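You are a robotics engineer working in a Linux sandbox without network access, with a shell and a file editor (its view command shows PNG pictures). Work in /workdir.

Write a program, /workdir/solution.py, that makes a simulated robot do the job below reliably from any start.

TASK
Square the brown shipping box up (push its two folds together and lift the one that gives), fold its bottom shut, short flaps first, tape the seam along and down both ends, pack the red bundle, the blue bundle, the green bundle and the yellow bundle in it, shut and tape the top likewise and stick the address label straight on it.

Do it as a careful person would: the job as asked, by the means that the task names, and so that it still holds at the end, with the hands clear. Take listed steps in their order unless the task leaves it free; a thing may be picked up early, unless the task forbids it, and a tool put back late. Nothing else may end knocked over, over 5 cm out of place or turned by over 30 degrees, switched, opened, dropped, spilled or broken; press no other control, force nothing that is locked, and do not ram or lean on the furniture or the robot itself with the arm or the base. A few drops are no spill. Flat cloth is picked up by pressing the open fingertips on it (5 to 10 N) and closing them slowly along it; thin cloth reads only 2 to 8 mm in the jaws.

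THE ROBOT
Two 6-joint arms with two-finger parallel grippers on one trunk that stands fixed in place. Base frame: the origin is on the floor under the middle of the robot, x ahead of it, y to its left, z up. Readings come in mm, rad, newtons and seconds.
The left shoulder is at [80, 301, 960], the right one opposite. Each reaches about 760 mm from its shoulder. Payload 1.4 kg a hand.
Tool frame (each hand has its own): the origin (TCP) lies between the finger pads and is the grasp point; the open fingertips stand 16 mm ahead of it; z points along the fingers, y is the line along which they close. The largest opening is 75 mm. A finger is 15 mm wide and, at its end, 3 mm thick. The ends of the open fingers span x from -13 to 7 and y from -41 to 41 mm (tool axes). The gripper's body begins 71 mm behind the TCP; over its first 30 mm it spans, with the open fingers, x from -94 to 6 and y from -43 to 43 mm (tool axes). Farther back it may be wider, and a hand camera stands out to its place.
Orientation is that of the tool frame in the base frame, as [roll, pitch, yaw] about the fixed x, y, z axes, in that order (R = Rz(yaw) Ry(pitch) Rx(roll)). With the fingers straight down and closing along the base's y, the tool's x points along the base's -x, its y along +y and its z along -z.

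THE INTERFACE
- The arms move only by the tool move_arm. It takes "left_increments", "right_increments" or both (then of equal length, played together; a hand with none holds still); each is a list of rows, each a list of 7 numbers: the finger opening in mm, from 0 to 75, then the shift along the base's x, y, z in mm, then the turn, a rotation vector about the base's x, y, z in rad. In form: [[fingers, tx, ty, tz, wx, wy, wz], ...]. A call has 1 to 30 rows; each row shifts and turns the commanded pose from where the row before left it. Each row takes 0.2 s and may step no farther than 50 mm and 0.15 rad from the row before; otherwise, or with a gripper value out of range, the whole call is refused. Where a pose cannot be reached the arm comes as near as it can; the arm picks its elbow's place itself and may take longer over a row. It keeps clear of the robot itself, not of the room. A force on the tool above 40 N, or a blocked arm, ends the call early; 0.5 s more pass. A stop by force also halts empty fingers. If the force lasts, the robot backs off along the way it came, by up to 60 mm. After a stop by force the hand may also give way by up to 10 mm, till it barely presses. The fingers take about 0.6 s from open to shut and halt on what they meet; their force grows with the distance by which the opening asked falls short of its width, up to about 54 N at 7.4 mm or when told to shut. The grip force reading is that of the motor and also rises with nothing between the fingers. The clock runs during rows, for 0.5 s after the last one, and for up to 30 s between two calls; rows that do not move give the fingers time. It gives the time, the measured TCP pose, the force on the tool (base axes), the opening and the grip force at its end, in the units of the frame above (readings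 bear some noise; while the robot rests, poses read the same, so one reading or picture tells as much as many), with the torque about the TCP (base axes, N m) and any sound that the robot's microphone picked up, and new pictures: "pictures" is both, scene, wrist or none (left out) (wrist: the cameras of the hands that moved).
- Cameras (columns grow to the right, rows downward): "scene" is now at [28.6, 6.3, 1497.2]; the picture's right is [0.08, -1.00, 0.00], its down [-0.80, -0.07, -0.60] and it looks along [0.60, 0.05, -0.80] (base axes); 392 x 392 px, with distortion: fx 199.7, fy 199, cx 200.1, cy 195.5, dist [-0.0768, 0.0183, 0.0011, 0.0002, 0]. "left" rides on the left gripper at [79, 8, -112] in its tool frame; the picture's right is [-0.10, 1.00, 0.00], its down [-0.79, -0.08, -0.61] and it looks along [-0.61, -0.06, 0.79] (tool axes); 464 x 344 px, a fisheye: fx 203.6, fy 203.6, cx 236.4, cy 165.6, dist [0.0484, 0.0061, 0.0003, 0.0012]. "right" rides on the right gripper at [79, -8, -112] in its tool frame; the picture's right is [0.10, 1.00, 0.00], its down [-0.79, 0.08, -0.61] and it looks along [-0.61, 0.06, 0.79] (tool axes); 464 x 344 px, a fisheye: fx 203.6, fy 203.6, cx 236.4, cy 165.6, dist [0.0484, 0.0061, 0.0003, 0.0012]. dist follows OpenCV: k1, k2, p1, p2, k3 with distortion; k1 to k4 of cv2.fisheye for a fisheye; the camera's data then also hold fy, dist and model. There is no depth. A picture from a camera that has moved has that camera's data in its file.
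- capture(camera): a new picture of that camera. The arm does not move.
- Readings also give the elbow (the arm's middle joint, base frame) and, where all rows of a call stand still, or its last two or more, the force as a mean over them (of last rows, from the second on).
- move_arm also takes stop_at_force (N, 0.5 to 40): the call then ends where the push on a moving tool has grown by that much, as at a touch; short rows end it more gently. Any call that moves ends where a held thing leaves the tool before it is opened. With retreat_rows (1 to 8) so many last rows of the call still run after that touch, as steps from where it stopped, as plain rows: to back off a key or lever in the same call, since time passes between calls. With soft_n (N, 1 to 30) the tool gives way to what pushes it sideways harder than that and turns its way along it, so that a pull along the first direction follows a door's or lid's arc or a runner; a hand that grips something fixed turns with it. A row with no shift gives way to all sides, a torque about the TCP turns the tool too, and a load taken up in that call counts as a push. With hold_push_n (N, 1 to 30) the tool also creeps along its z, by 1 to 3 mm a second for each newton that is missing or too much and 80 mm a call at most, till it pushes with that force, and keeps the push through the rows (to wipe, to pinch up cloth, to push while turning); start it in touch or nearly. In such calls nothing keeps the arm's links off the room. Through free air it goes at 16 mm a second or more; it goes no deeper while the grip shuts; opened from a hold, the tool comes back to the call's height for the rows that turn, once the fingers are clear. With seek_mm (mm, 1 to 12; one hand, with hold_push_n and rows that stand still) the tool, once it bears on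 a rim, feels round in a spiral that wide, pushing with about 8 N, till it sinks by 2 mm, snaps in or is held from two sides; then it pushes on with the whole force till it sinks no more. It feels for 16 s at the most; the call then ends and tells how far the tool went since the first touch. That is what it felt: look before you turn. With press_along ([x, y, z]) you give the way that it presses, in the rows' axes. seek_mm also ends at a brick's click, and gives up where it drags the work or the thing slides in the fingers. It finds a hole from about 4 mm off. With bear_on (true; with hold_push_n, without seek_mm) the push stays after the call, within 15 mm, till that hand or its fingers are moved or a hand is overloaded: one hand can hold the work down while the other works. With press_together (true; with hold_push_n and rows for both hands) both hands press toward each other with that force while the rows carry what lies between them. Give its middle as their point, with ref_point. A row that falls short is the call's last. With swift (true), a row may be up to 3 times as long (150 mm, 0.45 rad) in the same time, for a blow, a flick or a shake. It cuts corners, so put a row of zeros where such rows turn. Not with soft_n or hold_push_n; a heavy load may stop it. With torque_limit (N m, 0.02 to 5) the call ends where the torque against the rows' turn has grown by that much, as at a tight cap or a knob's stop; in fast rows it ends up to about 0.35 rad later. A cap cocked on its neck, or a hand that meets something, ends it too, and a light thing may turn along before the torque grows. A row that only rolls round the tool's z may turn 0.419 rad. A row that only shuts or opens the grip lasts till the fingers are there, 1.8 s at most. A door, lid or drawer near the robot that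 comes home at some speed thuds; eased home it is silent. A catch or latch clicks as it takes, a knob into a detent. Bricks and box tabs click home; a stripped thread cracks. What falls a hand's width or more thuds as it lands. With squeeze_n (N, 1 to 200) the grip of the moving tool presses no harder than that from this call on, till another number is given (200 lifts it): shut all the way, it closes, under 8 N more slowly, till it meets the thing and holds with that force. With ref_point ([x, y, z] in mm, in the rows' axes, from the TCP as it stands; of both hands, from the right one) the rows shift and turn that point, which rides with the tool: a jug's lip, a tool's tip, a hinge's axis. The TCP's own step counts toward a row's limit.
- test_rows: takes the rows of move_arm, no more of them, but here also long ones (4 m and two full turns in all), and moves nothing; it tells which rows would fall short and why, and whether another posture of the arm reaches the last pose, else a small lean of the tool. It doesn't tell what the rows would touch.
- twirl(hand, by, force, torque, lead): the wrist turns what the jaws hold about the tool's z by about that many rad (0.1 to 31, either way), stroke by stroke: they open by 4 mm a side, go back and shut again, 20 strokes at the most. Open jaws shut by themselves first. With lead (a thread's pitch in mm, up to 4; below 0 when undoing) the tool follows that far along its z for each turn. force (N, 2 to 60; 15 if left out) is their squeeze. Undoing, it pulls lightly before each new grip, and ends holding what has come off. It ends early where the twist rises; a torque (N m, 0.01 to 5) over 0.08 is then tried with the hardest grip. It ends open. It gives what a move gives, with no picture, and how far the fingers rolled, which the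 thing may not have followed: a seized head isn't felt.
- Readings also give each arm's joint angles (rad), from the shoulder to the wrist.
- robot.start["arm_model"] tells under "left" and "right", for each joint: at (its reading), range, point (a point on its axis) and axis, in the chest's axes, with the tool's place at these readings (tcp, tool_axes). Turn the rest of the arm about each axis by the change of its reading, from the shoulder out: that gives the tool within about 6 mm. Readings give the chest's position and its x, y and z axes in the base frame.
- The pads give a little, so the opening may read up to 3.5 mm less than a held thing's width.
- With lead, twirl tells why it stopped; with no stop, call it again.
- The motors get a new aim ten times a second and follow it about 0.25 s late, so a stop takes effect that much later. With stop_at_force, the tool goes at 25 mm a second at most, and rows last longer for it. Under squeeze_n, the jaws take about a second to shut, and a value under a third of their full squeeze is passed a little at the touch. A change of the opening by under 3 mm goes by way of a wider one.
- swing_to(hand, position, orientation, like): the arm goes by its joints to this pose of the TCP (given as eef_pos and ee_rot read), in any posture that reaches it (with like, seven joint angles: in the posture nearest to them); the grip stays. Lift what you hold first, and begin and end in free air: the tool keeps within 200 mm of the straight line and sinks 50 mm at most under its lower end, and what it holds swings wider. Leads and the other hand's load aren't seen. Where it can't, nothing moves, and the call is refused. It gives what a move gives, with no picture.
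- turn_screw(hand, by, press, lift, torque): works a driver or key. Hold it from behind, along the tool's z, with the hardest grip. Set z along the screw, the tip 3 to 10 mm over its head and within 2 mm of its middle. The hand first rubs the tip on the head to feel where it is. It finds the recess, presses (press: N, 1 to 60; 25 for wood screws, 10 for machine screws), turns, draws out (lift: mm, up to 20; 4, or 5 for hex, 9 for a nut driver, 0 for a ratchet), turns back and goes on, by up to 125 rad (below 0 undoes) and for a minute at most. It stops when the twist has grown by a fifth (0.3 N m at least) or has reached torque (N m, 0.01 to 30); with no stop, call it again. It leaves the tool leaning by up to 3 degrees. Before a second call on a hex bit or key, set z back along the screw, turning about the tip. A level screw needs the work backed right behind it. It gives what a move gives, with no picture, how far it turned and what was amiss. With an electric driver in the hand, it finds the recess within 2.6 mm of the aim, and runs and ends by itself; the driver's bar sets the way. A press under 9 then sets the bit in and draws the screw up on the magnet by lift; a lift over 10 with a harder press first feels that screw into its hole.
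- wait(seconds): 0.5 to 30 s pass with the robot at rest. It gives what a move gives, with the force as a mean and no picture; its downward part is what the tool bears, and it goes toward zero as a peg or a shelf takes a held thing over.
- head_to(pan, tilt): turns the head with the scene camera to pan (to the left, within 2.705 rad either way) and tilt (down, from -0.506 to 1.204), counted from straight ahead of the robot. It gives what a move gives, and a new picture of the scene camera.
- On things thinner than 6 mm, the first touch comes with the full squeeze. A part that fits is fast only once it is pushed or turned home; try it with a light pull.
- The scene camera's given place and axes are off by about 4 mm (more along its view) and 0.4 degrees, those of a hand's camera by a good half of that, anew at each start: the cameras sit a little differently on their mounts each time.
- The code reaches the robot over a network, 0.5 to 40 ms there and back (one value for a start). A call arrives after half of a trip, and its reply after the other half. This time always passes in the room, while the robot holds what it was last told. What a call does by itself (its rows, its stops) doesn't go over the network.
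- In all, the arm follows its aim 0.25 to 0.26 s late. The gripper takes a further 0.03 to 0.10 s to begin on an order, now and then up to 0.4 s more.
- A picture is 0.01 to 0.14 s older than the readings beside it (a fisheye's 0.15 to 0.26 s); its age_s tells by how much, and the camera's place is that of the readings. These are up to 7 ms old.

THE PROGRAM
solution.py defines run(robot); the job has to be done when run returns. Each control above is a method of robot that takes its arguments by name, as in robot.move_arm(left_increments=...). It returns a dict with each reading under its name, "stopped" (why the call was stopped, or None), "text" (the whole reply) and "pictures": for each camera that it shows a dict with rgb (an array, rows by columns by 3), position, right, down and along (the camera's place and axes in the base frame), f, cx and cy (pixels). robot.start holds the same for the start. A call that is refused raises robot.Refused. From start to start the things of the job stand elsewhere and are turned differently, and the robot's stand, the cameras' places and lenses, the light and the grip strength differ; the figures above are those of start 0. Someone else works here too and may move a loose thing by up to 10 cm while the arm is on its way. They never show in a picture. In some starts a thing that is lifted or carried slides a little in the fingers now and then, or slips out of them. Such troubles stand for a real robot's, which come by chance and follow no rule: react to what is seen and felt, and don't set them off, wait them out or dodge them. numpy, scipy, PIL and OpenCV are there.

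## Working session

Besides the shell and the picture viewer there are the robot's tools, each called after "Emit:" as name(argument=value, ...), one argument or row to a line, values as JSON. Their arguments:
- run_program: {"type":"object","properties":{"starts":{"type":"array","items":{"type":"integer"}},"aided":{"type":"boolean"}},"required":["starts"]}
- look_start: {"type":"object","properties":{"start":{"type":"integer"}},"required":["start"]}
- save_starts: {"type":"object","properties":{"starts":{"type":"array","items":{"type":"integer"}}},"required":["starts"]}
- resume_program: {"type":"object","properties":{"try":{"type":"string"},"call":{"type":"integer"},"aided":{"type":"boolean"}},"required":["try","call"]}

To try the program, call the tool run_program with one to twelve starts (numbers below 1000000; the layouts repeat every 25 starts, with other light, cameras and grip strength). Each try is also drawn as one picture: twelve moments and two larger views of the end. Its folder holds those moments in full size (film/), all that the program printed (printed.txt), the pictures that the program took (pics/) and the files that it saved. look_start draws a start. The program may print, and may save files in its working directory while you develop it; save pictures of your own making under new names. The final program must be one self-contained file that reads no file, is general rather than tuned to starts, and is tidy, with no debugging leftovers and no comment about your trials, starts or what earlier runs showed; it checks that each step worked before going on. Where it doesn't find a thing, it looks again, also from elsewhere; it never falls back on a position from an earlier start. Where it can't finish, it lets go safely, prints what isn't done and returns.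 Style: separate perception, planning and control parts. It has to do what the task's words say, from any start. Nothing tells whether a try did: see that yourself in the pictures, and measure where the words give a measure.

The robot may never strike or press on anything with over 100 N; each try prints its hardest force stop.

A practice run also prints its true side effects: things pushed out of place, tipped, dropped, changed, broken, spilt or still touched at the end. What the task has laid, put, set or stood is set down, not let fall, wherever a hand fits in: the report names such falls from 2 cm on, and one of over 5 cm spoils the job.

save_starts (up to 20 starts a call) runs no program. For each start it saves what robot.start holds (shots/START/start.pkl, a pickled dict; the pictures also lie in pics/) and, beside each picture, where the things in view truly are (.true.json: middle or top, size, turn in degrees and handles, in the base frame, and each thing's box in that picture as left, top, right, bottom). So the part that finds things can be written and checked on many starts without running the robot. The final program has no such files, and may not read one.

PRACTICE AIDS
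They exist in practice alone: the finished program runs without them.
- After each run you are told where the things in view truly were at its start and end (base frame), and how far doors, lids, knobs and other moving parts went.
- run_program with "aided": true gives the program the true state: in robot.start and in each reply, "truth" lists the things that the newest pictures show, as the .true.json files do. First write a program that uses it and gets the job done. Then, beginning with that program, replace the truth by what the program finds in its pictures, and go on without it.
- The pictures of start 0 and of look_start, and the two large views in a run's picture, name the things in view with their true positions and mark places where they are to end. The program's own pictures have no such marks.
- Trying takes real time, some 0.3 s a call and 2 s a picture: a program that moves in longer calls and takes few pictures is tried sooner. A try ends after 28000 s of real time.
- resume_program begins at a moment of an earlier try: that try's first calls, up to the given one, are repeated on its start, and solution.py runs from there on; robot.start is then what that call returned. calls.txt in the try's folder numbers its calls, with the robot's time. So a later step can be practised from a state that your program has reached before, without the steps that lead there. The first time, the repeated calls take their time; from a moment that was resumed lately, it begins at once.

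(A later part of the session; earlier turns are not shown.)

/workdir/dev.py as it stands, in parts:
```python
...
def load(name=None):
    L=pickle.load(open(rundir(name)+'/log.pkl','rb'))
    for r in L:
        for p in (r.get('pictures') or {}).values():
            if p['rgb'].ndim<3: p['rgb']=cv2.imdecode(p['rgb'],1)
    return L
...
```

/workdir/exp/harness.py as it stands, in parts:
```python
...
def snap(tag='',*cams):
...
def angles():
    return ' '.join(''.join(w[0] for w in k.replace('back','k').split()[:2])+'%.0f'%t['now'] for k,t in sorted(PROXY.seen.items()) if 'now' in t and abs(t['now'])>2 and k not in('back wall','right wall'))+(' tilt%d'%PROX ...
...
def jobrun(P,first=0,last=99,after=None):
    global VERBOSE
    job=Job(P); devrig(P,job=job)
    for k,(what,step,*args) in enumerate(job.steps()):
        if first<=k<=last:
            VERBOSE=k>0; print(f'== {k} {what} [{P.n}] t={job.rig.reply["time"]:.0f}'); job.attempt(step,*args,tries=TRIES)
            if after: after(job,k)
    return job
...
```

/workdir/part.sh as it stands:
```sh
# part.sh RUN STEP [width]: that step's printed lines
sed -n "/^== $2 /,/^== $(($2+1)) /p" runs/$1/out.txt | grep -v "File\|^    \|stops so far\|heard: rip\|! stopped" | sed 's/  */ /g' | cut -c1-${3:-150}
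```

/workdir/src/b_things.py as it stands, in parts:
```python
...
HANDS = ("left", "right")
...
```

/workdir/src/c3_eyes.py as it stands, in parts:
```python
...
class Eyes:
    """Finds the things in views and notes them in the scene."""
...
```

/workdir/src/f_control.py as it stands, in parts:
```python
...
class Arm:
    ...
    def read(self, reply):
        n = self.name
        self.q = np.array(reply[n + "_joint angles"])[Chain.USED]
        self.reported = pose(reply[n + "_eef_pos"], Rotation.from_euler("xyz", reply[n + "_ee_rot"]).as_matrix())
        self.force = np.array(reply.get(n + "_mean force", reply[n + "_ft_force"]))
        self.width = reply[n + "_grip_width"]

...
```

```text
truly, at the start (base frame, mm): brown shipping box middle [345.0, 127.0, 742.0], turned -87.0 degrees; red bundle middle [381.0, 362.0, 757.0], turned 18.0 degrees; brown shipping box inside top [300.0, 124.0, 828.0], turned -87.0 degrees; blue bundle middle [339.0, 519.0, 757.0], turned 68.0 degrees; green bundle middle [563.0, 322.0, 757.0], turned -127.0 degrees; yellow bundle middle [517.0, 492.0, 757.0], turned -91.0 degrees; address label middle [290.0, -396.0, 815.0], turned -84.0 degrees; brown shipping box back bottom flap middle [260.0, -48.0, 752.0], turned to 0.0 degrees (shut 90.0, open 0.0); brown shipping box back wall middle [354.0, -43.0, 752.0], turned to 178.0 degrees (shut 90.0, open 0.0); brown shipping box front bottom flap middle [251.0, 121.0, 742.0], turned to 0.0 degrees (shut 90.0, open 0.0); brown shipping box left bottom flap middle [253.0, 157.0, 749.0], turned to 0.0 degrees (shut 90.0, open 0.0); brown shipping box back top flap middle [448.0, -38.0, 752.0], turned to 0.0 degrees (shut 90.0, open 0.0); brown shipping box left wall middle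 [343.0, 162.0, 749.0], turned to 2.0 degrees (shut 90.0, open 0.0); brown shipping box front top flap middle [438.0, 132.0, 742.0], turned to 0.0 degrees (shut 90.0, open 0.0); brown shipping box left top flap middle [432.0, 167.0, 749.0], turned to 0.0 degrees (shut 90.0, open 0.0); blue tape gun middle [421.0, -229.0, 769.0], turned 7.0 degrees
truly, at the end (base frame, mm): brown shipping box middle [441.0, 1.0, 792.0], turned 179.0 degrees; red bundle middle [485.0, 128.0, 764.0], turned -1.0 degrees; brown shipping box inside top [442.0, 87.0, 748.0], turned 179.0 degrees; blue bundle middle [487.0, 56.0, 764.0], turned 2.0 degrees; green bundle middle [489.0, 128.0, 798.0], turned 180.0 degrees; yellow bundle middle [491.0, 55.0, 798.0], turned -179.0 degrees; address label middle [442.0, 47.0, 846.0], turned -93.0 degrees; label feeder middle [316.0, -393.0, 777.0], turned -84.0 degrees
truly, parts that move: brown shipping box back bottom flap turns from 90 (shut) to 0 (open) degrees: 0 at the start, 0 to 90.3 on the way, 90 at the end; brown shipping box back wall turns from 90 (shut) to 0 (open) degrees: 178 at the start, 45 to 178 on the way, 92.2 at the end; brown shipping box front bottom flap turns from 90 (shut) to 0 (open) degrees: 0 at the start, 0 to 90.3 on the way, 90 at the end; brown shipping box left bottom flap turns from 90 (shut) to 0 (open) degrees: 0 at the start, 0 to 152.4 on the way, 89.7 at the end; brown shipping box back top flap turns from 90 (shut) to 0 (open) degrees: 0 at the start, -10.5 to 90.3 on the way, 90 at the end; brown shipping box left wall turns from 90 (shut) to 0 (open) degrees: 2 at the start, 2 to 135 on the way, 87.8 at the end; brown shipping box front top flap turns from 90 (shut) to 0 (open) degrees: 0 at the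 start, -0.2 to 90.3 on the way, 89.9 at the end; brown shipping box left top flap turns from 90 (shut) to 0 (open) degrees: 0 at the start, -3.2 to 105.2 on the way, 89.7 at the end
Trying again: the fingers came down on top of the tape gun.
The box is packed, taped and labelled.

start 106: the program ran to its end; ended at 1097 s after 658 calls; force stops 0; side effects: none; picture: runs/066_start106/film.png
truly, at the start (base frame, mm): brown shipping box middle [460.0, 60.0, 742.0], turned -90.0 degrees; red bundle middle [571.0, 227.0, 757.0], turned -179.0 degrees; brown shipping box inside top [415.0, 60.0, 828.0], turned -90.0 degrees; blue bundle middle [379.0, 372.0, 757.0], turned 169.0 degrees; green bundle middle [566.0, 431.0, 757.0], turned 16.0 degrees; yellow bundle middle [589.0, 305.0, 757.0], turned 177.0 degrees; address label middle [435.0, -470.0, 815.0], turned -90.0 degrees; brown shipping box back bottom flap middle [366.0, -110.0, 752.0], turned to 0.0 degrees (shut 90.0, open 0.0); brown shipping box back wall middle [460.0, -110.0, 752.0], turned to 178.0 degrees (shut 90.0, open 0.0); brown shipping box front bottom flap middle [366.0, 60.0, 742.0], turned to 0.0 degrees (shut 90.0, open 0.0); brown shipping box left bottom flap middle [370.0, 95.0, 749.0], turned to 0.0 degrees (shut 90.0, open 0.0); brown shipping box left wall middle [460.0, 95.0, 749.0], turned to 2.0 degrees (shut 90.0, open 0.0); brown shipping box back top flap middle [554.0, -110.0, 752.0], turned to 0.0 degrees (shut 90.0, open 0.0); brown shipping box front top flap middle [554.0, 60.0, 742.0], turned to 0.0 degrees (shut 90.0, open 0.0); blue tape gun middle [473.0, -326.0, 769.0], turned 2.0 degrees; brown shipping box left top flap middle [550.0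, 95.0, 749.0], turned to 0.0 degrees (shut 90.0, open 0.0)
truly, at the end (base frame, mm): brown shipping box middle [442.0, 6.0, 792.0], turned 180.0 degrees; red bundle middle [478.0, 136.0, 764.0], turned -178.0 degrees; brown shipping box inside top [442.0, 93.0, 748.0], turned 180.0 degrees; blue bundle middle [482.0, 63.0, 764.0], turned -177.0 degrees; green bundle middle [490.0, 135.0, 798.0], turned 2.0 degrees; yellow bundle middle [492.0, 62.0, 798.0], turned -179.0 degrees; address label middle [439.0, 50.0, 845.0], turned -90.0 degrees; label feeder middle [461.0, -470.0, 777.0], turned -90.0 degrees
truly, parts that move: brown shipping box back bottom flap turns from 90 (shut) to 0 (open) degrees: 0 at the start, -0.2 to 90.3 on the way, 90 at the end; brown shipping box back wall turns from 90 (shut) to 0 (open) degrees: 178 at the start, 45 to 178 on the way, 92.2 at the end; brown shipping box front bottom flap turns from 90 (shut) to 0 (open) degrees: 0 at the start, -3 to 90.3 on the way, 90 at the end; brown shipping box left bottom flap turns from 90 (shut) to 0 (open) degrees: 0 at the start, 0 to 153.7 on the way, 89.7 at the end; brown shipping box left wall turns from 90 (shut) to 0 (open) degrees: 2 at the start, 2 to 135 on the way, 87.8 at the end; brown shipping box back top flap turns from 90 (shut) to 0 (open) degrees: 0 at the start, -10.4 to 90.3 on the way, 90 at the end; brown shipping box front top flap turns from 90 (shut) to 0 (open) degrees: 0 at the start, -1.6 to 90.3 on the way, 89.9 at the end; brown shipping box left top flap turns from 90 (shut) to 0 (open) degrees: 0 at the start, -2.3 to 105.2 on the way, 89.7 at the end
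Trying again: the robot stopped a move (stopped in row 6 (left hand): the held thing left the tool; the commanded pose is now the measured one).
Trying again: the fingers came down on top of the green bundle.
The box is packed, taped and labelled.

start 107: the program ran to its end; ended at 963 s after 584 calls; force stops 0; side effects: none; picture: runs/066_start107/film.png
truly, at the start (base frame, mm): brown shipping box middle [379.0, 168.0, 742.0], turned -95.0 degrees; red bundle middle [385.0, 399.0, 757.0], turned 132.0 degrees; brown shipping box inside top [335.0, 173.0, 828.0], turned -95.0 degrees; blue bundle middle [354.0, 515.0, 757.0], turned 179.0 degrees; green bundle middle [553.0, 409.0, 757.0], turned 147.0 degrees; yellow bundle middle [568.0, 540.0, 757.0], turned -28.0 degrees; address label middle [324.0, -383.0, 815.0], turned -86.0 degrees; brown shipping box back bottom flap middle [270.0, 8.0, 752.0], turned to 0.0 degrees (shut 90.0, open 0.0); brown shipping box back wall middle [363.0, -1.0, 752.0], turned to 178.0 degrees (shut 90.0, open 0.0); brown shipping box front bottom flap middle [286.0, 177.0, 742.0], turned to 0.0 degrees (shut 90.0, open 0.0); brown shipping box back top flap middle [456.0, -10.0, 752.0], turned to 0.0 degrees (shut 90.0, open 0.0); brown shipping box left bottom flap middle [293.0, 212.0, 749.0], turned to 0.0 degrees (shut 90.0, open 0.0); brown shipping box left wall middle [383.0, 203.0, 749.0], turned to 2.0 degrees (shut 90.0, open 0.0); blue tape gun middle [402.0, -191.0, 769.0], turned -9.0 degrees; brown shipping box left top flap middle [472.0, 195.0, 749.0], turned to 0.0 degrees (shut 90.0, open 0.0); brown shipping box front top flap middle [473.0, 160.0, 742.0], turned to 0.0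 degrees (shut 90.0, open 0.0)
truly, at the end (base frame, mm): brown shipping box middle [443.0, 5.0, 792.0], turned 180.0 degrees; red bundle middle [477.0, 137.0, 764.0], turned -178.0 degrees; brown shipping box inside top [443.0, 92.0, 748.0], turned 180.0 degrees; blue bundle middle [480.0, 64.0, 764.0], turned -179.0 degrees; green bundle middle [490.0, 137.0, 798.0], turned -178.0 degrees; yellow bundle middle [493.0, 63.0, 798.0], turned 1.0 degrees; address label middle [438.0, 53.0, 845.0], turned -90.0 degrees; label feeder middle [350.0, -381.0, 777.0], turned -86.0 degrees
truly, parts that move: brown shipping box back bottom flap turns from 90 (shut) to 0 (open) degrees: 0 at the start, 0 to 90.3 on the way, 90 at the end; brown shipping box back wall turns from 90 (shut) to 0 (open) degrees: 178 at the start, 45 to 178 on the way, 92.2 at the end; brown shipping box front bottom flap turns from 90 (shut) to 0 (open) degrees: 0 at the start, -4.7 to 90.3 on the way, 90 at the end; brown shipping box back top flap turns from 90 (shut) to 0 (open) degrees: 0 at the start, -10.5 to 90.3 on the way, 90 at the end; brown shipping box left bottom flap turns from 90 (shut) to 0 (open) degrees: 0 at the start, 0 to 149.9 on the way, 89.7 at the end; brown shipping box left wall turns from 90 (shut) to 0 (open) degrees: 2 at the start, 2 to 135 on the way, 87.8 at the end; brown shipping box left top flap turns from 90 (shut) to 0 (open) degrees: 0 at the start, -0.7 to 105.2 on the way, 89.7 at the end; brown shipping box front top flap turns from 90 (shut) to 0 (open) degrees: 0 at the start, -2 to 90.3 on the way, 89.7 at the end
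The box is packed, taped and labelled.

start 108: the program ran to its end; ended at 1085 s after 671 calls; force stops 0; side effects: none; picture: runs/066_start108/film.png
truly, at the start (base frame, mm): brown shipping box middle [441.0, 46.0, 742.0], turned -63.0 degrees; red bundle middle [370.0, 320.0, 757.0], turned 34.0 degrees; brown shipping box inside top [402.0, 25.0, 828.0], turned -63.0 degrees; blue bundle middle [444.0, 486.0, 757.0], turned -174.0 degrees; green bundle middle [591.0, 252.0, 757.0], turned 143.0 degrees; yellow bundle middle [657.0, 386.0, 757.0], turned 25.0 degrees; address label middle [402.0, -512.0, 815.0], turned -74.0 degrees; brown shipping box left bottom flap middle [345.0, 36.0, 749.0], turned to 0.0 degrees (shut 90.0, open 0.0); brown shipping box front bottom flap middle [358.0, 3.0, 742.0], turned to 0.0 degrees (shut 90.0, open 0.0); brown shipping box left wall middle [425.0, 77.0, 749.0], turned to 2.0 degrees (shut 90.0, open 0.0); brown shipping box back bottom flap middle [436.0, -148.0, 752.0], turned to 0.0 degrees (shut 90.0, open 0.0); brown shipping box back wall middle [519.0, -105.0, 752.0], turned to 178.0 degrees (shut 90.0, open 0.0); brown shipping box left top flap middle [505.0, 118.0, 749.0], turned to 0.0 degrees (shut 90.0, open 0.0); brown shipping box front top flap middle [525.0, 89.0, 742.0], turned to 0.0 degrees (shut 90.0, open 0.0); brown shipping box back top flap middle [602.0, -62.0, 752.0], turned to 0.0 degrees (shut 90.0, open 0.0); blue tape gun middle [500.0, -320.0, 769.0], turned 4.0 degrees
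truly, at the end (base frame, mm): brown shipping box middle [450.0, 7.0, 792.0], turned 179.0 degrees; red bundle middle [497.0, 139.0, 764.0], turned 0.0 degrees; brown shipping box inside top [451.0, 94.0, 748.0], turned 179.0 degrees; blue bundle middle [488.0, 67.0, 764.0], turned 179.0 degrees; green bundle middle [498.0, 138.0, 798.0], turned -180.0 degrees; yellow bundle middle [500.0, 65.0, 798.0], turned 0.0 degrees; address label middle [454.0, 53.0, 845.0], turned -89.0 degrees; label feeder middle [427.0, -505.0, 777.0], turned -74.0 degrees
truly, parts that move: brown shipping box left bottom flap turns from 90 (shut) to 0 (open) degrees: 0 at the start, 0 to 154.3 on the way, 89.7 at the end; brown shipping box front bottom flap turns from 90 (shut) to 0 (open) degrees: 0 at the start, 0 to 90.3 on the way, 90 at the end; brown shipping box left wall turns from 90 (shut) to 0 (open) degrees: 2 at the start, 2 to 135 on the way, 87.8 at the end; brown shipping box back bottom flap turns from 90 (shut) to 0 (open) degrees: 0 at the start, -0.2 to 90.3 on the way, 90 at the end; brown shipping box back wall turns from 90 (shut) to 0 (open) degrees: 178 at the start, 45 to 178 on the way, 92.2 at the end; brown shipping box left top flap turns from 90 (shut) to 0 (open) degrees: 0 at the start, -1.8 to 105.2 on the way, 89.7 at the end; brown shipping box front top flap turns from 90 (shut) to 0 (open) degrees: 0 at the start, -0.6 to 90.3 on the way, 89.9 at the end; brown shipping box back top flap turns from 90 (shut) to 0 (open) degrees: 0 at the start, -10.3 to 90.3 on the way, 90 at the end
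Trying again: the flat box doesn't slide.
The box is packed, taped and labelled.

start 109: the program ran to its end; ended at 1132 s after 685 calls; force stops 0; side effects: none; picture: runs/066_start109/film.png
truly, at the start (base frame, mm): red bundle middle [683.0, 198.0, 757.0], turned 96.0 degrees; brown shipping box inside top [429.0, 133.0, 828.0], turned -74.0 degrees; blue bundle middle [477.0, 403.0, 757.0], turned 95.0 degrees; green bundle middle [574.0, 369.0, 757.0], turned 115.0 degrees; yellow bundle middle [718.0, 472.0, 757.0], turned 119.0 degrees; address label middle [557.0, -465.0, 815.0], turned -98.0 degrees; brown shipping box back bottom flap middle [427.0, -44.0, 752.0], turned to 0.0 degrees (shut 90.0, open 0.0); brown shipping box front bottom flap middle [381.0, 119.0, 742.0], turned to 0.0 degrees (shut 90.0, open 0.0); brown shipping box left bottom flap middle [376.0, 154.0, 749.0], turned to 0.0 degrees (shut 90.0, open 0.0); brown shipping box back wall middle [517.0, -19.0, 752.0], turned to 178.0 degrees (shut 90.0, open 0.0); brown shipping box left wall middle [462.0, 178.0, 749.0], turned to 2.0 degrees (shut 90.0, open 0.0); brown shipping box back top flap middle [608.0, 6.0, 752.0], turned to 0.0 degrees (shut 90.0, open 0.0); brown shipping box front top flap middle [562.0, 170.0, 742.0], turned to 0.0 degrees (shut 90.0, open 0.0); brown shipping box left top flap middle [549.0, 203.0, 749.0], turned to 0.0 degrees (shut 90.0, open 0.0); blue tape gun middle [578.0, -251.0, 769.0], turned 12.0 degrees
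truly, at the end (base frame, mm): brown shipping box middle [442.0, 12.0, 792.0], turned 180.0 degrees; red bundle middle [480.0, 143.0, 764.0], turned -178.0 degrees; brown shipping box inside top [442.0, 98.0, 748.0], turned 180.0 degrees; blue bundle middle [484.0, 72.0, 764.0], turned -2.0 degrees; green bundle middle [488.0, 143.0, 798.0], turned -180.0 degrees; yellow bundle middle [492.0, 73.0, 798.0], turned -179.0 degrees; address label middle [441.0, 58.0, 845.0], turned -89.0 degrees
truly, parts that move: brown shipping box back bottom flap turns from 90 (shut) to 0 (open) degrees: 0 at the start, -0.2 to 90.3 on the way, 90 at the end; brown shipping box front bottom flap turns from 90 (shut) to 0 (open) degrees: 0 at the start, 0 to 90.3 on the way, 90 at the end; brown shipping box left bottom flap turns from 90 (shut) to 0 (open) degrees: 0 at the start, 0 to 155.9 on the way, 89.7 at the end; brown shipping box back wall turns from 90 (shut) to 0 (open) degrees: 178 at the start, 45 to 178 on the way, 92.2 at the end; brown shipping box left wall turns from 90 (shut) to 0 (open) degrees: 2 at the start, 2 to 135 on the way, 87.8 at the end; brown shipping box back top flap turns from 90 (shut) to 0 (open) degrees: 0 at the start, -10.5 to 90.3 on the way, 90 at the end; brown shipping box front top flap turns from 90 (shut) to 0 (open) degrees: 0 at the start, -0.8 to 90.3 on the way, 90.1 at the end; brown shipping box left top flap turns from 90 (shut) to 0 (open) degrees: 0 at the start, -2.3 to 105.2 on the way, 89.8 at the end
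The box is packed, taped and labelled.
```

```bash
cd /workdir; cp -r src bak/src_066
ls runs/066_start101 | head; ls runs/066_start101/film; sed -n 85,126p runs/066_start104/calls.txt | cut -c1-260; grep -n "left the tool" runs/066_start101/calls.txt | cut -c1-300
```

```text
calls.txt
film
film.png
pics
printed.txt
solution.py
00_0s.png
01_134s.png
02_231s.png
03_307s.png
04_351s.png
05_369s.png
06_385s.png
07_396s.png
08_400s.png
09_411s.png
10_419s.png
11_427s.png
85 120.6 s capture
86 120.7 s capture
87 123.2 s move_arm
88 123.2 s capture
89 124.3 s move_arm
90 125.0 s move_arm
91 126.5 s move_arm
92 127.5 s move_arm
93 128.4 s move_arm
94 132.2 s move_arm
95 134.5 s move_arm
96 135.2 s move_arm
97 136.6 s move_arm
98 137.9 s move_arm
99 138.7 s swing_to
100 139.4 s swing_to
101 143.3 s move_arm
102 143.3 s capture
103 147.1 s move_arm
104 147.1 s capture
105 148.0 s move_arm
106 148.8 s move_arm
107 149.5 s move_arm
108 151.0 s move_arm
109 151.8 s move_arm
110 152.5 s move_arm
111 153.4 s move_arm
112 157.2 s move_arm
113 159.6 s move_arm
114 160.4 s move_arm
115 161.7 s move_arm
116 163.1 s move_arm
117 163.8 s swing_to
118 164.6 s swing_to
119 168.8 s move_arm
120 168.8 s capture
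121 170.5 s move_arm
122 171.2 s move_arm
123 171.2 s capture
124 172.8 s move_arm
125 173.6 s move_arm
```

View /workdir/runs/066_start101/film.png

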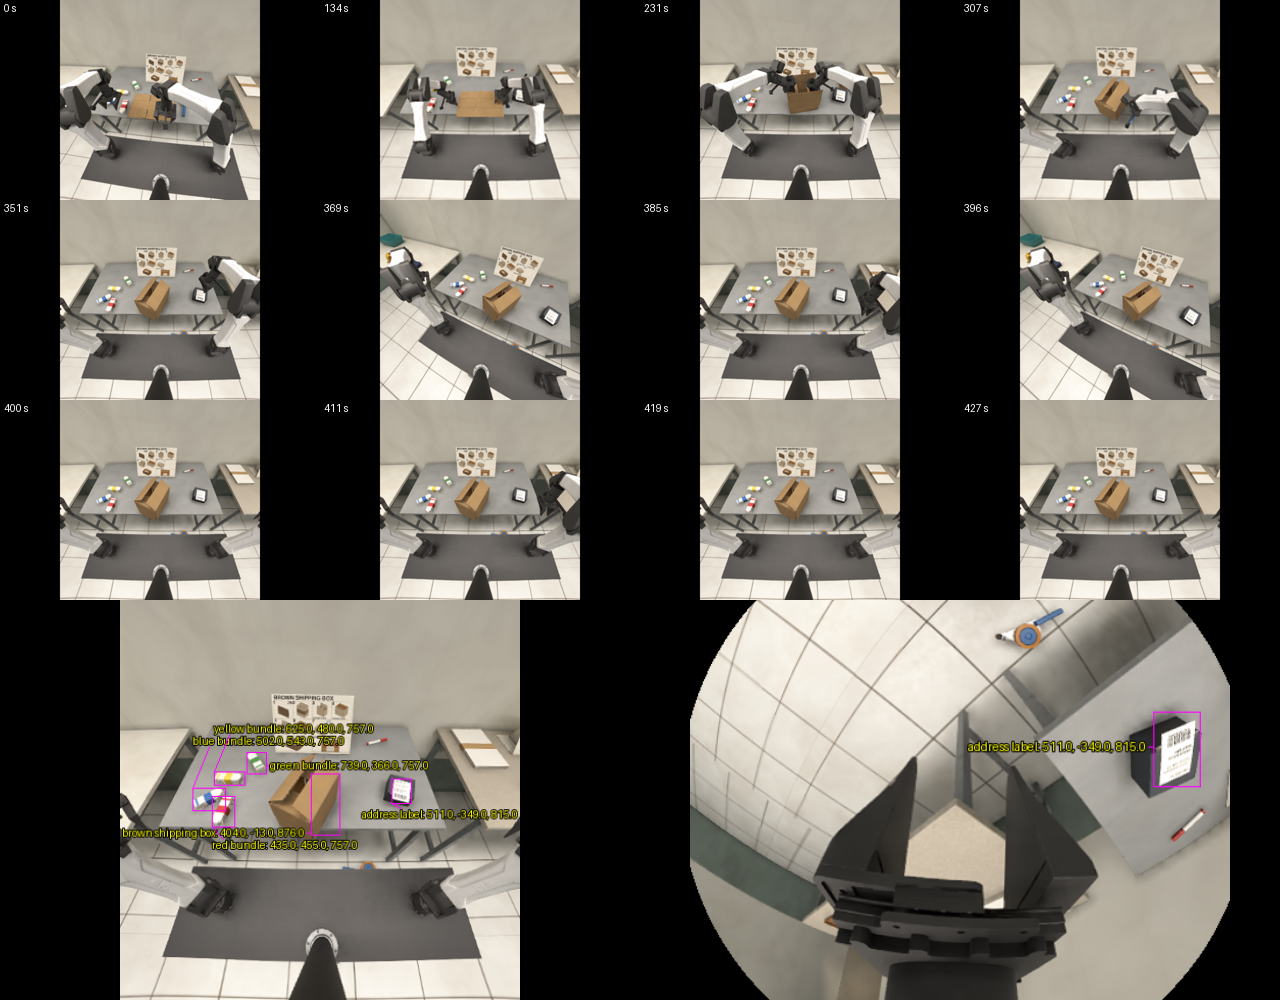

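```bash
cd /workdir && cat mk.py exp/j.py; sed -n 1,200p exp/harness.py | cut -c1-220
```

```text
# usage: mk.py exp/file.py [try call]   -> builds solution.py (dev build)
import sys,glob,pickle,base64
src=''.join(open(f).read() for f in sorted(glob.glob('/workdir/src/*.py')))
st,n0='',0
if len(sys.argv)>2:
    d=sorted(glob.glob(f'/workdir/runs/{sys.argv[2]}*'))[0]; n0=int(sys.argv[3])
    st=base64.b64encode([r for r in pickle.load(open(d+'/log.pkl','rb')) if r['n']==n0][0]['state']).decode()
s=src+open('/workdir/exp/model.py').read()+f'FIRST={int((sys.argv+[0]*3)[4])}\nLAST={int((sys.argv+[99]*5)[5])}\nN0={n0}\nSTATE={st!r}\n'+open('/workdir/exp/harness.py').read()+open(sys.argv[1]).read()
compile(s,'solution.py','exec'); open('/workdir/solution.py','w').write(s)
_sh=Eyes.shear
def _s(e,*a):
    r=_sh(e,*a); print(f'[{PROXY.n}] shear {r:.0f}',angles()); return r
Eyes.shear=_s
def main(P):
    jobrun(P,FIRST,LAST,after=lambda job,k:k>1 and snap(str(k)))
_tp=Eyes.tape
def _t(e,*a):
    r=_tp(*a); print(f'[{PROXY.n}] tape',''.join('.#'[int(x)] for x in r)); return r
Eyes.tape=_t
def inspect(job):
    box=job.scene.box
    for x,z,t in ((-190,100,-15),(-185,110,-10),(-180,120,-5),(-200,100,-25),(-175,125,0)):
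        T=box.foot@pose((x,0,z),ry(t)@DOWN)
        with suppress(NoRoom):
            job.rig.travel({job.left:T}); job.rig.view('left'); PROXY.log[-1]['tag']='wall'; job.park(job.left); return print('inspected',x,z,t)
def main(P):
    job=jobrun(P,FIRST,LAST,after=lambda job,k:k>1 and snap(str(k)))
    if 0: inspect(job)

# ---- development harness (never part of the final program) ----
import pickle, sys, traceback, base64, time as _time
np.set_printoptions(precision=1, suppress=True, linewidth=170)
class Proxy:
    def __init__(s,robot):
        s._r=robot; s.start=dict(robot.start); s.start.setdefault('arm_model',MODEL); s.Refused=robot.Refused; s.log=[]; s.truth={}; s.n=N0; s.rig=None; s.job=None; s._keep(robot.start,'start',{})
    def _keep(s,r,name,kw):
        s.seen={}
        for t in r.get('truth',[]) or []: s.seen[t['name'].replace('brown shipping box','').strip() or 'box']=t
        s.truth.update(s.seen); s.log.append(dict(r,call=name,kw=kw,n=s.n,real=_time.time()))
    def state(s):
        if s.rig is None: return None
        st={h:{k:v for k,v in a.__dict__.items() if k!='chain'} for h,a in s.rig.arms.items()}; st['head']=s.rig.head_mount; st['scene']=s.rig.scene.__dict__
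        if s.job is not None: st['eyes']={k:v for k,v in s.job.eyes.__dict__.items() if k not in('rig','scene')}
        st['job']={k:v for k,v in s.job.__dict__.items() if k not in('rig','left','right','robot','scene','eyes','plan','arms')} if s.job is not None else {}
        return pickle.dumps(_plain(st))
    def mark(s):
        if 'state' not in s.log[-1]: s.log[-1]['state']=s.state()
    def __getattr__(s,name):
        f=getattr(s._r,name)
        def g(**kw):
            s.mark(); s.n+=1
            r=f(**kw); s._keep(r,name,kw)
            if r.get('stopped'): print(f'  [{s.n}] STOP',r['stopped'])
            for l in r['text'].split('\n'):
                if not l.startswith(('left_','right_','time','chest','head','left joints allow','right joints allow','pictures','truth','camera')) and l.strip() and name!='capture': print(f'  [{s.n}] !',l[:200])
            return r
        return g
def _plain(x):
    if isinstance(x,dict): return {k:_plain(v) for k,v in x.items()}
    if isinstance(x,(list,tuple)): return type(x)(_plain(v) for v in x)
    if type(x).__name__ in globals() and hasattr(x,'__dict__'): return {'__class':type(x).__name__,**_plain(x.__dict__)}
    return x
def _rich(x):
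    if isinstance(x,dict):
        d={k:_rich(v) for k,v in x.items() if k!='__class'}
        if '__class' not in x: return d
        c=globals()[x['__class']]; o=c.__new__(c); o.__dict__.update(d); return o
    if isinstance(x,(list,tuple)): return type(x)(_rich(v) for v in x)
    return x
CAL={0:dict(left=([-.49,-.55,.11,1.71,-.85,-5.49],[8.5,-3.8,1.5]),right=([.06,-.25,.41,-.21,.59,2.06],[-1,.6,2.5])),
     2:dict(left=([-.47,-.08,-.59,-3.37,-.81,-1.26],[-14.7,0,6.9]),right=([.18,-.34,0,-3.26,1.57,-1.94],[-12.7,3.7,6.2])),
     6:dict(left=([.17,-.42,.82,1.95,.43,-.94],[13.6,.2,3.6]),right=([-.17,-.12,-.74,1.98,-.4,-.58],[7.8,2,2.5]))}
def devrig(P,cal=None,job=None):
    g=job.rig if job else Rig(P,Scene()); P.rig=g; P.job=job
    if cal is not None:
        for h,a in g.arms.items(): a.offsets=np.radians(CAL[cal][h][0]); a.shift=vec(*CAL[cal][h][1])
    if STATE:
        st=_rich(pickle.loads(base64.b64decode(STATE)))
        for h,a in g.arms.items(): a.__dict__.update(st[h])
        g.head_mount=st['head']; g.scene.__dict__.update(st.get('scene',{}))
        if job: job.__dict__.update(st['job']); job.eyes.__dict__.update(st.get('eyes',{}))
    return g
def snap(tag='',*cams):
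    P=PROXY; seen={}
    for c in cams or ('scene',):
        P.capture(camera=c); P.log[-1]['tag']=tag; seen.update(P.seen)
    out=[]
    for k,t in sorted(seen.items()):
        if 'now' in t: out.append(''.join(w[0] for w in k.replace('back','k').split())+'=%.0f'%t['now'])
        elif k=='box': out.append(f"box{t['centre']} yaw{t['yaw']} tilt{t['tilt']}")
    print(f'[{P.n}] t={P.rig.reply["time"]} {tag}:',' '.join(out))
def true_blocks(T=None):
    T=T or PROXY.truth; out={'table':Block(pose((650,0,720)),(900,1500,40))}
    for k,t in T.items():
        if 'bundle' in k or k=='label feeder': out[k]=Block(pose(t['centre'],rz(t['yaw'])),t['size'])
        elif 'flap' in k:
            d=unit(np.subtract(t['centre'],t['pivot'])); out[k]=Block(pose(t['centre'],aim(d,t['axis'])),(164 if k[0] in 'lr' else 234,4,86))
        elif 'wall' in k:
            d=unit(np.subtract(t['centre'],t['pivot'])); out[k]=Block(pose(t['centre'],aim(d,t['axis'])),(101,4,170 if k[0] in 'lr' else 240))
        elif k=='blue tape gun' and t['centre'][2]<775:
            G=pose(t['handles'][0],rz(t['yaw'])); out['roll']=Block(G@pose((129,27,0)),(100,100,58)); out['handle']=Block(G,(122,22,32))
    return out
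def near_(limit=6):
    for h,a in PROXY.rig.arms.items():
        loc=hand_outline(round(a.width)); pts=apply(a.pose,loc)
        o=[f'{k}:{d.min():.0f}@{loc[d.argmin()].round()}' for k,b in true_blocks().items() for d in [b.distance(pts)] if d.min()<limit]
        if o: print('   near',h,*o)
def where(tag=''):
    g=PROXY.rig
    print(f'[{PROXY.n}] {tag}',*[f"| {h[0]} {a.pose[:3,3]} e{a.pose[:3,3]-a.goal[:3,3]} r{rotvec(a.pose[:3,:3]@a.goal[:3,:3].T)*57.3} F{a.force} w{a.width}" for h,a in g.arms.items()])
_row=Arm.row
def _marked(a,*q,**k): PROXY.mark(); return _row(a,*q,**k)
Arm.row=_marked
def run(robot):
    global PROXY
    P=PROXY=Proxy(robot); old=sys.stdout; sys.stdout=open('out.txt','w',buffering=1); t0=_time.time()
    try: main(P)
    except BaseException: traceback.print_exc(file=sys.stdout)
    finally:
        P.mark(); print('END call',P.n,'real',round(_time.time()-t0),'cpu',round(_time.process_time()))
        for r in P.log:
            r['pictures']={c:dict(p,rgb=cv2.imencode('.jpg',p['rgb'],[1,96,cv2.IMWRITE_JPEG_SAMPLING_FACTOR,cv2.IMWRITE_JPEG_SAMPLING_FACTOR_444])[1]) for c,p in (r.get('pictures') or {}).items()}
        pickle.dump(P.log,open('log.pkl','wb')); sys.stdout=old
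def boxpose():
    T=PROXY.truth; f=vec(*T['box']['centre']); k=vec(*T['back wall']['centre'])
    return (f+k)/2, wrap(T['box']['yaw'],180)
ROL=vec(235,-30,0)
def gun(c,s,a,h,th):
    u=-s*math.cos(rad(th))-EZ*math.sin(rad(th)); v=-s*math.sin(rad(th))+EZ*math.cos(rad(th))
    return placed(c+s*a+EZ*h,np.column_stack([u,v,np.cross(u,v)]),ROL)
def gunpose(P):
    t=P.truth['blue tape gun']; print('   gun',{k:t[k] for k in('centre','yaw','tilt','handles','foot_top_z')})
def tell(name):
    t=PROXY.seen.get(name) or dict(PROXY.truth[name],stale=1); print('   ',name,*[f'{k}={t[k]}' for k in('centre','size','yaw','tilt','foot_top_z','stale') if k in t])
def true_frame(name):
    T=PROXY.seen
    if name+' bundle' in T: t=T[name+' bundle']; return pose(t['centre'],rz(t['yaw']+180))
    if name=='gun' and 'blue tape gun' in T: t=T['blue tape gun']; return placed(t['centre'],rz(t['yaw']),(87,19,0))
    if name=='feeder' and 'address label' in T: t=T['address label']; return pose(t['centre'],rz(t['yaw']+90))
    if name=='box':
        for a,b in(('box','back wall'),('left wall','right wall')):
            if a in T and b in T: return pose((vec(*T[a]['centre'])+T[b]['centre'])/2,rz(PROXY.truth['box']['yaw']))
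def angles():
    return ' '.join(''.join(w[0] for w in k.replace('back','k').split()[:2])+'%.0f'%t['now'] for k,t in sorted(PROXY.seen.items()) if 'now' in t and abs(t['now'])>2 and k not in('back wall','right wall'))+(' tilt%d'%PROX
_find=Eyes.find
def _found(e,name,views,*a,**k):
    b=e.scene.frame(name) if e.scene.knows(name) else None
    ok=_find(e,name,views,*a,**k); T=true_frame(name); s=''
    if ok:
        A=e.scene.frame(name)
        if b is not None and name!='box' and gap(A,b)[0]<3 and len(views)==1: return ok
        s=f'{A[:2,3].round().astype(int)} {bearing(A[:3,0]):.0f}'+('' if b is None else f' moved{gap(A,b)[0]:.0f}')
        if T is not None: s+=f' err{np.r_[(A-T)[:2,3],wrap(bearing(A[:3,0])-bearing(T[:3,0]),90 if name=="box" else 360)].round().astype(int)}'
    if VERBOSE or not ok: print(f'[{PROXY.n}] see{len(views)} {name}',s or 'NOT FOUND',angles() if name=='box' else '')
    return ok
Eyes.find=_found; VERBOSE=False
def jobrun(P,first=0,last=99,after=None):
    global VERBOSE
    job=Job(P); devrig(P,job=job)
    for k,(what,step,*args) in enumerate(job.steps()):
        if first<=k<=last:
            VERBOSE=k>0; print(f'== {k} {what} [{P.n}] t={job.rig.reply["time"]:.0f}'); job.attempt(step,*args,tries=TRIES)
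            if after: after(job,k)
    return job
TRIES=3
```

```bash
cd /workdir && cat > exp/k.py <<'E'
_sh=Eyes.shear
def _s(e,*a):
    r=_sh(e,*a); print(f'[{PROXY.n}] shear {r:.0f}',angles()); return r
Eyes.shear=_s
def main(P):
    jobrun(P,0,5,after=lambda job,k:k>1 and snap(str(k)))
E
python3 mk.py exp/k.py; cat trace.py lifts.py; grep -l "left the tool" runs/0[56]*/out.txt | wc -l; grep "STOP" runs/06[0134]*/out.txt | cut -c1-140
```

```text
# trace.py RUN A B : hand poses, errors and forces per call
exec(open('/workdir/dev.py').read())
L=pickle.load(open(rundir(sys.argv[1])+'/log.pkl','rb')); A=arms(); I=lambda v:'('+' '.join('%.0f'%x for x in v)+')'
for r in L:
    if int(sys.argv[2])<=r['n']<=int(sys.argv[3]) and r['call'] in('move_arm','wait') and r.get('state'):
        st=pickle.loads(r['state']); o=[]
        for a in A:
            if a.name+'_increments' in r['kw'] or r['call']=='wait' or os.environ.get('BOTH'):
                a.__dict__.update({k:v for k,v in st[a.name].items() if k!='held'}); a.read(r)
                o.append(f"{a.name[0]}{I(a.pose[:3,3])} e{I((a.pose-a.goal)[:3,3])} r{I(rotvec(a.pose[:3,:3]@a.goal[:3,:3].T)*57.3)} P{I(a.pushing)} F{I(a.force)} w{a.width:.0f}"+(f' q{I(np.degrees(a.q))}' if len(sys.argv)>4 else ''))
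        print(r['n'],f"t{r['time']:.0f}",*o,r.get('heard') or '')
exec(open('/workdir/dev.py').read())
A=arms(); a=A[1]
out=[]
for d in sorted(x for g in sys.argv[1:] for x in glob.glob(f'/workdir/runs/{g}*')):
    L=pickle.load(open(d+'/log.pkl','rb')); was=None
    for p,r in zip(L,L[1:]):
        if not p.get('state') or not r.get('state'): continue
        st=pickle.loads(p['state'])['right']
        if st['thing']=='gun' and was!='gun':
            s2=pickle.loads(r['state'])['right']
            a.__dict__.update({k:v for k,v in s2.items() if k!='held'}); a.read(r)
            out.append((((a.pose-a.goal)@inv(st['grasp'])@(*ROLLER,1))[2].round(1),d.split('/')[-1],r['n']))
        was=st['thing']
out.sort(reverse=True)
print(len(out),np.percentile([o[0] for o in out],[5,25,50,75,95])); [print(*o) for o in out[:14]]
15
runs/060_start28/out.txt:  [299] STOP stopped in row 1 (left hand): the force on the tool passed its limit at 40 N (the readings are from af
runs/060_start29/out.txt:  [420] STOP stopped in row 6 (left hand): the held thing left the tool; the commanded pose is now the measured one
runs/060_start35/out.txt:  [357] STOP stopped in row 6 (left hand): the held thing left the tool; the commanded pose is now the measured one
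runs/061_start56/out.txt:  [350] STOP stopped in row 8 (left hand): the held thing left the tool; the commanded pose is now the measured one
runs/063_start60/out.txt:  [194] STOP stopped in row 10 (right hand): the held thing left the tool; the commanded pose is now the measured o
runs/063_start63/out.txt:  [81] STOP stopped in row 9 (right hand): the arm was blocked; the commanded pose is now the measured one
runs/063_start75/out.txt:  [69] STOP stopped in row 4 (left hand): the held thing left the tool; the commanded pose is now the measured one
runs/063_start77/out.txt:  [46] STOP stopped in row 17 (right hand): the arm was blocked; the commanded pose is now the measured one
runs/063_start77/out.txt:  [47] STOP stopped in row 7 (right hand): the arm was blocked; the commanded pose is now the measured one
runs/063_start77/out.txt:  [52] STOP stopped in row 9 (right hand): the arm was blocked; the commanded pose is now the measured one
runs/063_start77/out.txt:  [53] STOP stopped in row 7 (right hand): the arm was blocked; the commanded pose is now the measured one
runs/063_start77/out.txt:  [56] STOP stopped in row 8 (right hand): the arm was blocked; the commanded pose is now the measured one
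runs/063_start77/out.txt:  [57] STOP stopped in row 7 (right hand): the arm was blocked; the commanded pose is now the measured one
runs/063_start77/out.txt:  [60] STOP stopped in row 8 (right hand): the arm was blocked; the commanded pose is now the measured one
runs/063_start77/out.txt:  [61] STOP stopped in row 7 (right hand): the arm was blocked; the commanded pose is now the measured one
runs/064_start60/out.txt:  [633] STOP stopped in row 1 (right hand): the held thing left the tool; the commanded pose is now the measured on
runs/064_start77/out.txt:  [435] STOP stopped in row 7 (left hand): the held thing left the tool; the commanded pose is now the measured one
runs/064_start83/out.txt:  [457] STOP stopped in row 8 (left hand): the held thing left the tool; the commanded pose is now the measured one
runs/064_start85/out.txt:  [66] STOP stopped in row 6 (left hand): the held thing left the tool; the commanded pose is now the measured one
runs/064_start85/out.txt:  [314] STOP stopped in row 6 (left hand): the held thing left the tool; the commanded pose is now the measured one
runs/064_start86/out.txt:  [262] STOP stopped in row 22 (right hand): the held thing left the tool; the commanded pose is now the measured o
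```

Emit:
run_program(
  starts=[101,104],
  aided=true,
)

```text
start 101: the program ran to its end; ended at 445 s after 262 calls; force stops 0; side effects: none; picture: runs/067_start101/film.png
truly, at the start (base frame, mm): red bundle middle [452.0, 400.0, 757.0], turned 2.0 degrees; brown shipping box inside top [454.0, 226.0, 828.0], turned -91.0 degrees; blue bundle middle [502.0, 543.0, 757.0], turned 126.0 degrees; green bundle middle [739.0, 366.0, 757.0], turned -144.0 degrees; yellow bundle middle [625.0, 480.0, 757.0], turned 85.0 degrees; address label middle [511.0, -349.0, 815.0], turned -108.0 degrees; brown shipping box back bottom flap middle [402.0, 57.0, 752.0], turned to 0.0 degrees (shut 90.0, open 0.0); brown shipping box left bottom flap middle [409.0, 262.0, 749.0], turned to 0.0 degrees (shut 90.0, open 0.0); brown shipping box front bottom flap middle [404.0, 227.0, 742.0], turned to 0.0 degrees (shut 90.0, open 0.0); brown shipping box left wall middle [499.0, 260.0, 749.0], turned to 2.0 degrees (shut 90.0, open 0.0); brown shipping box back wall middle [496.0, 55.0, 752.0], turned to 178.0 degrees (shut 90.0, open 0.0); brown shipping box left top flap middle [589.0, 259.0, 749.0], turned to 0.0 degrees (shut 90.0, open 0.0); brown shipping box back top flap middle [590.0, 54.0, 752.0], turned to 0.0 degrees (shut 90.0, open 0.0); blue tape gun middle [565.0, -145.0, 769.0], turned -6.0 degrees
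truly, at the end (base frame, mm): brown shipping box middle [405.0, -12.0, 876.0], turned -27.0 degrees; red bundle middle [432.0, 454.0, 757.0], turned -6.0 degrees; brown shipping box inside top [445.0, 65.0, 921.0], turned -27.0 degrees; blue bundle middle [502.0, 543.0, 757.0], turned 126.0 degrees; green bundle middle [739.0, 366.0, 757.0], turned -144.0 degrees; yellow bundle middle [625.0, 480.0, 757.0], turned 85.0 degrees; address label middle [511.0, -349.0, 815.0], turned -108.0 degrees
truly, parts that move: brown shipping box back bottom flap turns from 90 (shut) to 0 (open) degrees: 0 at the start, 0 to 90.3 on the way, 90.3 at the end; brown shipping box left bottom flap turns from 90 (shut) to 0 (open) degrees: 0 at the start, 0 to 154.4 on the way, 90.9 at the end; brown shipping box front bottom flap turns from 90 (shut) to 0 (open) degrees: 0 at the start, 0 to 90.3 on the way, 90 at the end; brown shipping box left wall turns from 90 (shut) to 0 (open) degrees: 2 at the start, 2 to 135 on the way, 87.7 at the end; brown shipping box back wall turns from 90 (shut) to 0 (open) degrees: 178 at the start, 45 to 178 on the way, 92.3 at the end; brown shipping box left top flap turns from 90 (shut) to 0 (open) degrees: 0 at the start, 0 to 0.2 on the way, 0.2 at the end; brown shipping box back top flap turns from 90 (shut) to 0 (open) degrees: 0 at the start, -0.8 to 2.8 on the way, 1.7 at the end; brown shipping box front top flap turns from 90 (shut) to 0 (open) degrees: 0 at the start, -1.7 to 2.5 on the way, -0.4 at the end

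start 104: the program ran to its end; ended at 433 s after 261 calls; force stops 0; side effects: none; picture: runs/067_start104/film.png
truly, at the start (base frame, mm): red bundle middle [454.0, 350.0, 757.0], turned 14.0 degrees; brown shipping box inside top [445.0, 159.0, 828.0], turned -88.0 degrees; blue bundle middle [510.0, 534.0, 757.0], turned 108.0 degrees; green bundle middle [744.0, 361.0, 757.0], turned 179.0 degrees; yellow bundle middle [689.0, 492.0, 757.0], turned -36.0 degrees; address label middle [548.0, -399.0, 815.0], turned -100.0 degrees; brown shipping box back bottom flap middle [403.0, -13.0, 752.0], turned to 0.0 degrees (shut 90.0, open 0.0); brown shipping box front bottom flap middle [396.0, 157.0, 742.0], turned to 0.0 degrees (shut 90.0, open 0.0); brown shipping box left bottom flap middle [398.0, 192.0, 749.0], turned to 0.0 degrees (shut 90.0, open 0.0); brown shipping box back wall middle [496.0, -9.0, 752.0], turned to 178.0 degrees (shut 90.0, open 0.0); brown shipping box left wall middle [488.0, 195.0, 749.0], turned to 2.0 degrees (shut 90.0, open 0.0); brown shipping box back top flap middle [590.0, -6.0, 752.0], turned to 0.0 degrees (shut 90.0, open 0.0); brown shipping box left top flap middle [578.0, 199.0, 749.0], turned to 0.0 degrees (shut 90.0, open 0.0); blue tape gun middle [571.0, -214.0, 769.0], turned -1.0 degrees
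truly, at the end (base frame, mm): brown shipping box middle [420.0, -53.0, 876.0], turned -26.0 degrees; red bundle middle [452.0, 631.0, 757.0], turned 40.0 degrees; brown shipping box inside top [459.0, 25.0, 921.0], turned -26.0 degrees; blue bundle middle [510.0, 534.0, 757.0], turned 108.0 degrees; green bundle middle [744.0, 361.0, 757.0], turned 179.0 degrees; yellow bundle middle [689.0, 492.0, 757.0], turned -36.0 degrees; address label middle [548.0, -399.0, 815.0], turned -100.0 degrees; blue tape gun middle [413.0, -396.0, 769.0], turned 83.0 degrees
truly, parts that move: brown shipping box back bottom flap turns from 90 (shut) to 0 (open) degrees: 0 at the start, -0.3 to 90.3 on the way, 90.3 at the end; brown shipping box front bottom flap turns from 90 (shut) to 0 (open) degrees: 0 at the start, 0 to 90.3 on the way, 90.1 at the end; brown shipping box left bottom flap turns from 90 (shut) to 0 (open) degrees: 0 at the start, 0 to 151.3 on the way, 90.4 at the end; brown shipping box back wall turns from 90 (shut) to 0 (open) degrees: 178 at the start, 45 to 178 on the way, 92.3 at the end; brown shipping box left wall turns from 90 (shut) to 0 (open) degrees: 2 at the start, 2 to 135 on the way, 87.7 at the end; brown shipping box back top flap turns from 90 (shut) to 0 (open) degrees: 0 at the start, 0 to 2.6 on the way, 1.7 at the end; brown shipping box left top flap turns from 90 (shut) to 0 (open) degrees: 0 at the start, 0 to 0 on the way, 0 at the end; brown shipping box front top flap turns from 90 (shut) to 0 (open) degrees: 0 at the start, -0.3 to 1 on the way, 0.1 at the end
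```

```bash
cd /workdir && sh part.sh 067_start104 2; grep -n "==" runs/067_start104/out.txt; python3 trace.py 067_start104 86 104 q
```

```text
== 2 squaring the box up [87] t=122
[88] see1 box [461 -9] -1 moved1 err[-5 -8 -1] tilt0
[90] see1 box [459 -9] 0 moved2 err[-7 -8 0] tilt0
[101] shear 40 lw42 tilt0
[108] shear 89 lw89 tilt0
[109] t=165.3 2: kbf=0 ktf=0 kw=91 box[474.0, 99.0, 742.0] yaw-87.0 tilt0 fbf=0 lbf=0 ltf=0 lw=89 rbf=-0 rtf=-0 rw=89
== 3 standing the box bottom up [109] t=165
1:== 0 looking the table over [0] t=0
2:== 1 making room [30] t=44
10:== 2 squaring the box up [87] t=122
16:== 3 standing the box bottom up [109] t=165
22:== 4 folding the bottom shut [147] t=220
39:== 5 taping the bottom [201] t=308
86 t122 l(450 91 839) e(4 1 -1) r(0 -1 0) P(0 0 0) F(0 1 -1) w40 q(30 31 96 30 101 32) r(450 -129 844) e(4 1 1) r(1 -0 0) P(0 0 0) F(-1 -2 -1) w40 q(26 33 94 35 99 20) 
89 t125 l(446 228 811) e(3 4 -0) r(1 -0 0) P(0 0 0) F(-5 0 0) w0 q(-5 45 88 46 52 -4) r(442 -191 836) e(3 -1 1) r(-0 -0 -0) P(0 0 0) F(-6 -0 -0) w75 q(11 42 81 54 78 8) 
91 t126 l(435 225 807) e(-3 2 -5) r(0 1 0) P(0 0 0) F(4 1 -1) w0 q(-5 45 92 44 51 -3) r(444 -191 837) e(3 0 2) r(-0 -0 -0) P(0 0 0) F(-4 -1 -0) w75 q(11 43 80 55 78 7) 
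92 t127 l(439 224 812) e(1 1 1) r(0 -0 0) P(0 0 0) F(4 1 -1) w0 q(-5 44 92 44 51 -2) r(444 -191 837) e(3 -0 2) r(-0 -0 0) P(0 0 0) F(-1 -0 1) w75 q(11 43 80 55 78 7) 
93 t128 r(441 -192 835) e(1 -1 -0) r(-0 0 0) P(0 0 0) F(1 0 0) w75 q(11 43 80 55 78 7) 
94 t129 l(440 219 763) e(2 0 2) r(-0 -0 0) P(0 0 0) F(0 1 1) w0 q(-5 50 93 35 51 -2) r(436 -192 774) e(-5 -1 -1) r(-0 1 0) P(0 0 0) F(0 0 1) w75 q(11 48 86 45 78 6) 
95 t130 l(440 219 762) e(2 0 1) r(-0 -1 0) P(0 0 0) F(-1 0 2) w0 q(-5 50 93 35 51 -1) r(437 -192 773) e(-3 -1 -2) r(-0 0 0) P(0 0 0) F(-1 -0 1) w75 q(11 48 86 44 78 7) 
96 t130 l(437 218 759) e(-1 -1 -2) r(-0 0 0) P(0 0 0) F(-2 -0 1) w0 q(-4 51 93 35 51 -2) r(438 -192 773) e(-3 -1 -2) r(-0 0 0) P(0 0 0) F(-3 -1 1) w75 q(11 48 86 44 78 7) 
97 t131 l(434 217 752) e(-4 -2 0) r(-0 1 0) P(0 0 0) F(-1 0 2) w0 q(-4 52 93 35 51 -1) r(438 -192 766) e(-3 -1 0) r(-0 0 0) P(0 0 0) F(-2 -0 3) w75 q(11 50 86 43 78 7) 
98 t135 l(435 203 754) e(-3 -5 2) r(-1 1 -0) P(0 -28 -4) F(1 31 5) w0 q(-3 52 94 33 50 0) r(444 -162 770) e(3 19 5) r(3 -1 1) P(-0 28 0) F(-4 -29 2) w75 q(14 50 84 42 75 9) 
99 t138 l(434 200 753) e(-5 -9 2) r(-1 1 -1) P(0 -28 -4) F(1 28 5) w0 q(-2 52 94 33 50 1) r(448 -157 824) e(8 20 24) r(3 -2 1) P(-0 28 0) F(-1 -26 4) w75 q(14 44 81 50 75 10) 
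100 t141 l(434 208 752) e(-4 -1 0) r(-0 1 -0) P(0 -4 -3) F(-0 6 4) w0 q(-3 52 94 34 51 0) r(446 -132 876) e(5 2 4) r(0 -1 -0) P(-0 4 0) F(5 -3 2) w75 q(19 36 82 50 81 15) 
102 t147 l(434 208 751) e(-4 -0 -0) r(-0 1 -0) P(0 -2 -3) F(1 6 5) w0 q(-3 52 94 34 51 0) r(441 19 923) e(2 5 7) r(1 -0 1) P(-0 1 -3) F(-3 -4 3) w75 q(40 32 81 35 98 30) 
103 t150 l(383 399 902) e(6 2 0) r(1 -1 0) P(0 0 0) F(-4 -3 -0) w0 q(-31 41 76 81 57 -34) 
104 t154 r(440 108 876) e(1 2 8) r(1 -0 0) P(-0 1 -2) F(-5 -6 3) w75 q(48 50 61 38 103 37) 
```

```bash
cd /workdir && cat > frc.py <<'E'
# frc.py RUN.. : largest force readings per step
exec(open('/workdir/dev.py').read())
import re
res={}
for d in sorted(x for g in sys.argv[1:] for x in glob.glob(f'/workdir/runs/{g}*')):
    try: L=pickle.load(open(d+'/log.pkl','rb'))
    except Exception: continue
    steps=[(int(m[1]),int(m[0])) for m in re.findall(r'== (\d+) .*\[(\d+)\]',open(d+'/out.txt').read())]
    for r in L:
        if r['call']=='move_arm':
            k=max(s for n,s in steps if n<r['n'])
            for h in HANDS:
                key=(k,h); f=np.linalg.norm(r[h+'_ft_force']); cur=res.setdefault(key,{}).get(d,(0,0))
                if f>cur[0]: res[key][d]=(f,r['n'])
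for key in sorted(res):
    v=sorted(((f,d.split('/')[-1],n) for d,(f,n) in res[key].items()),reverse=True)
    if v[0][0]>22: print(key,len(v),'med %.0f'%np.median([x[0] for x in v]),*['%.0f %s:%d |'%x for x in v[:4]])
E
python3 frc.py 060 061 063 064 067
```

```text
(2, 'left') 48 med 32 36 060_start30:118 | 34 064_start83:125 | 34 064_start87:96 | 34 061_start50:110 |
(2, 'right') 48 med 30 32 060_start27:117 | 32 061_start55:113 | 31 060_start30:118 | 31 064_start77:113 |
(7, 'left') 42 med 7 28 060_start28:298 | 16 063_start51:349 | 9 063_start62:371 | 9 061_start56:393 |
(12, 'left') 40 med 21 22 063_start64:516 | 22 060_start33:617 | 22 061_start39:554 | 22 060_start36:564 |
```

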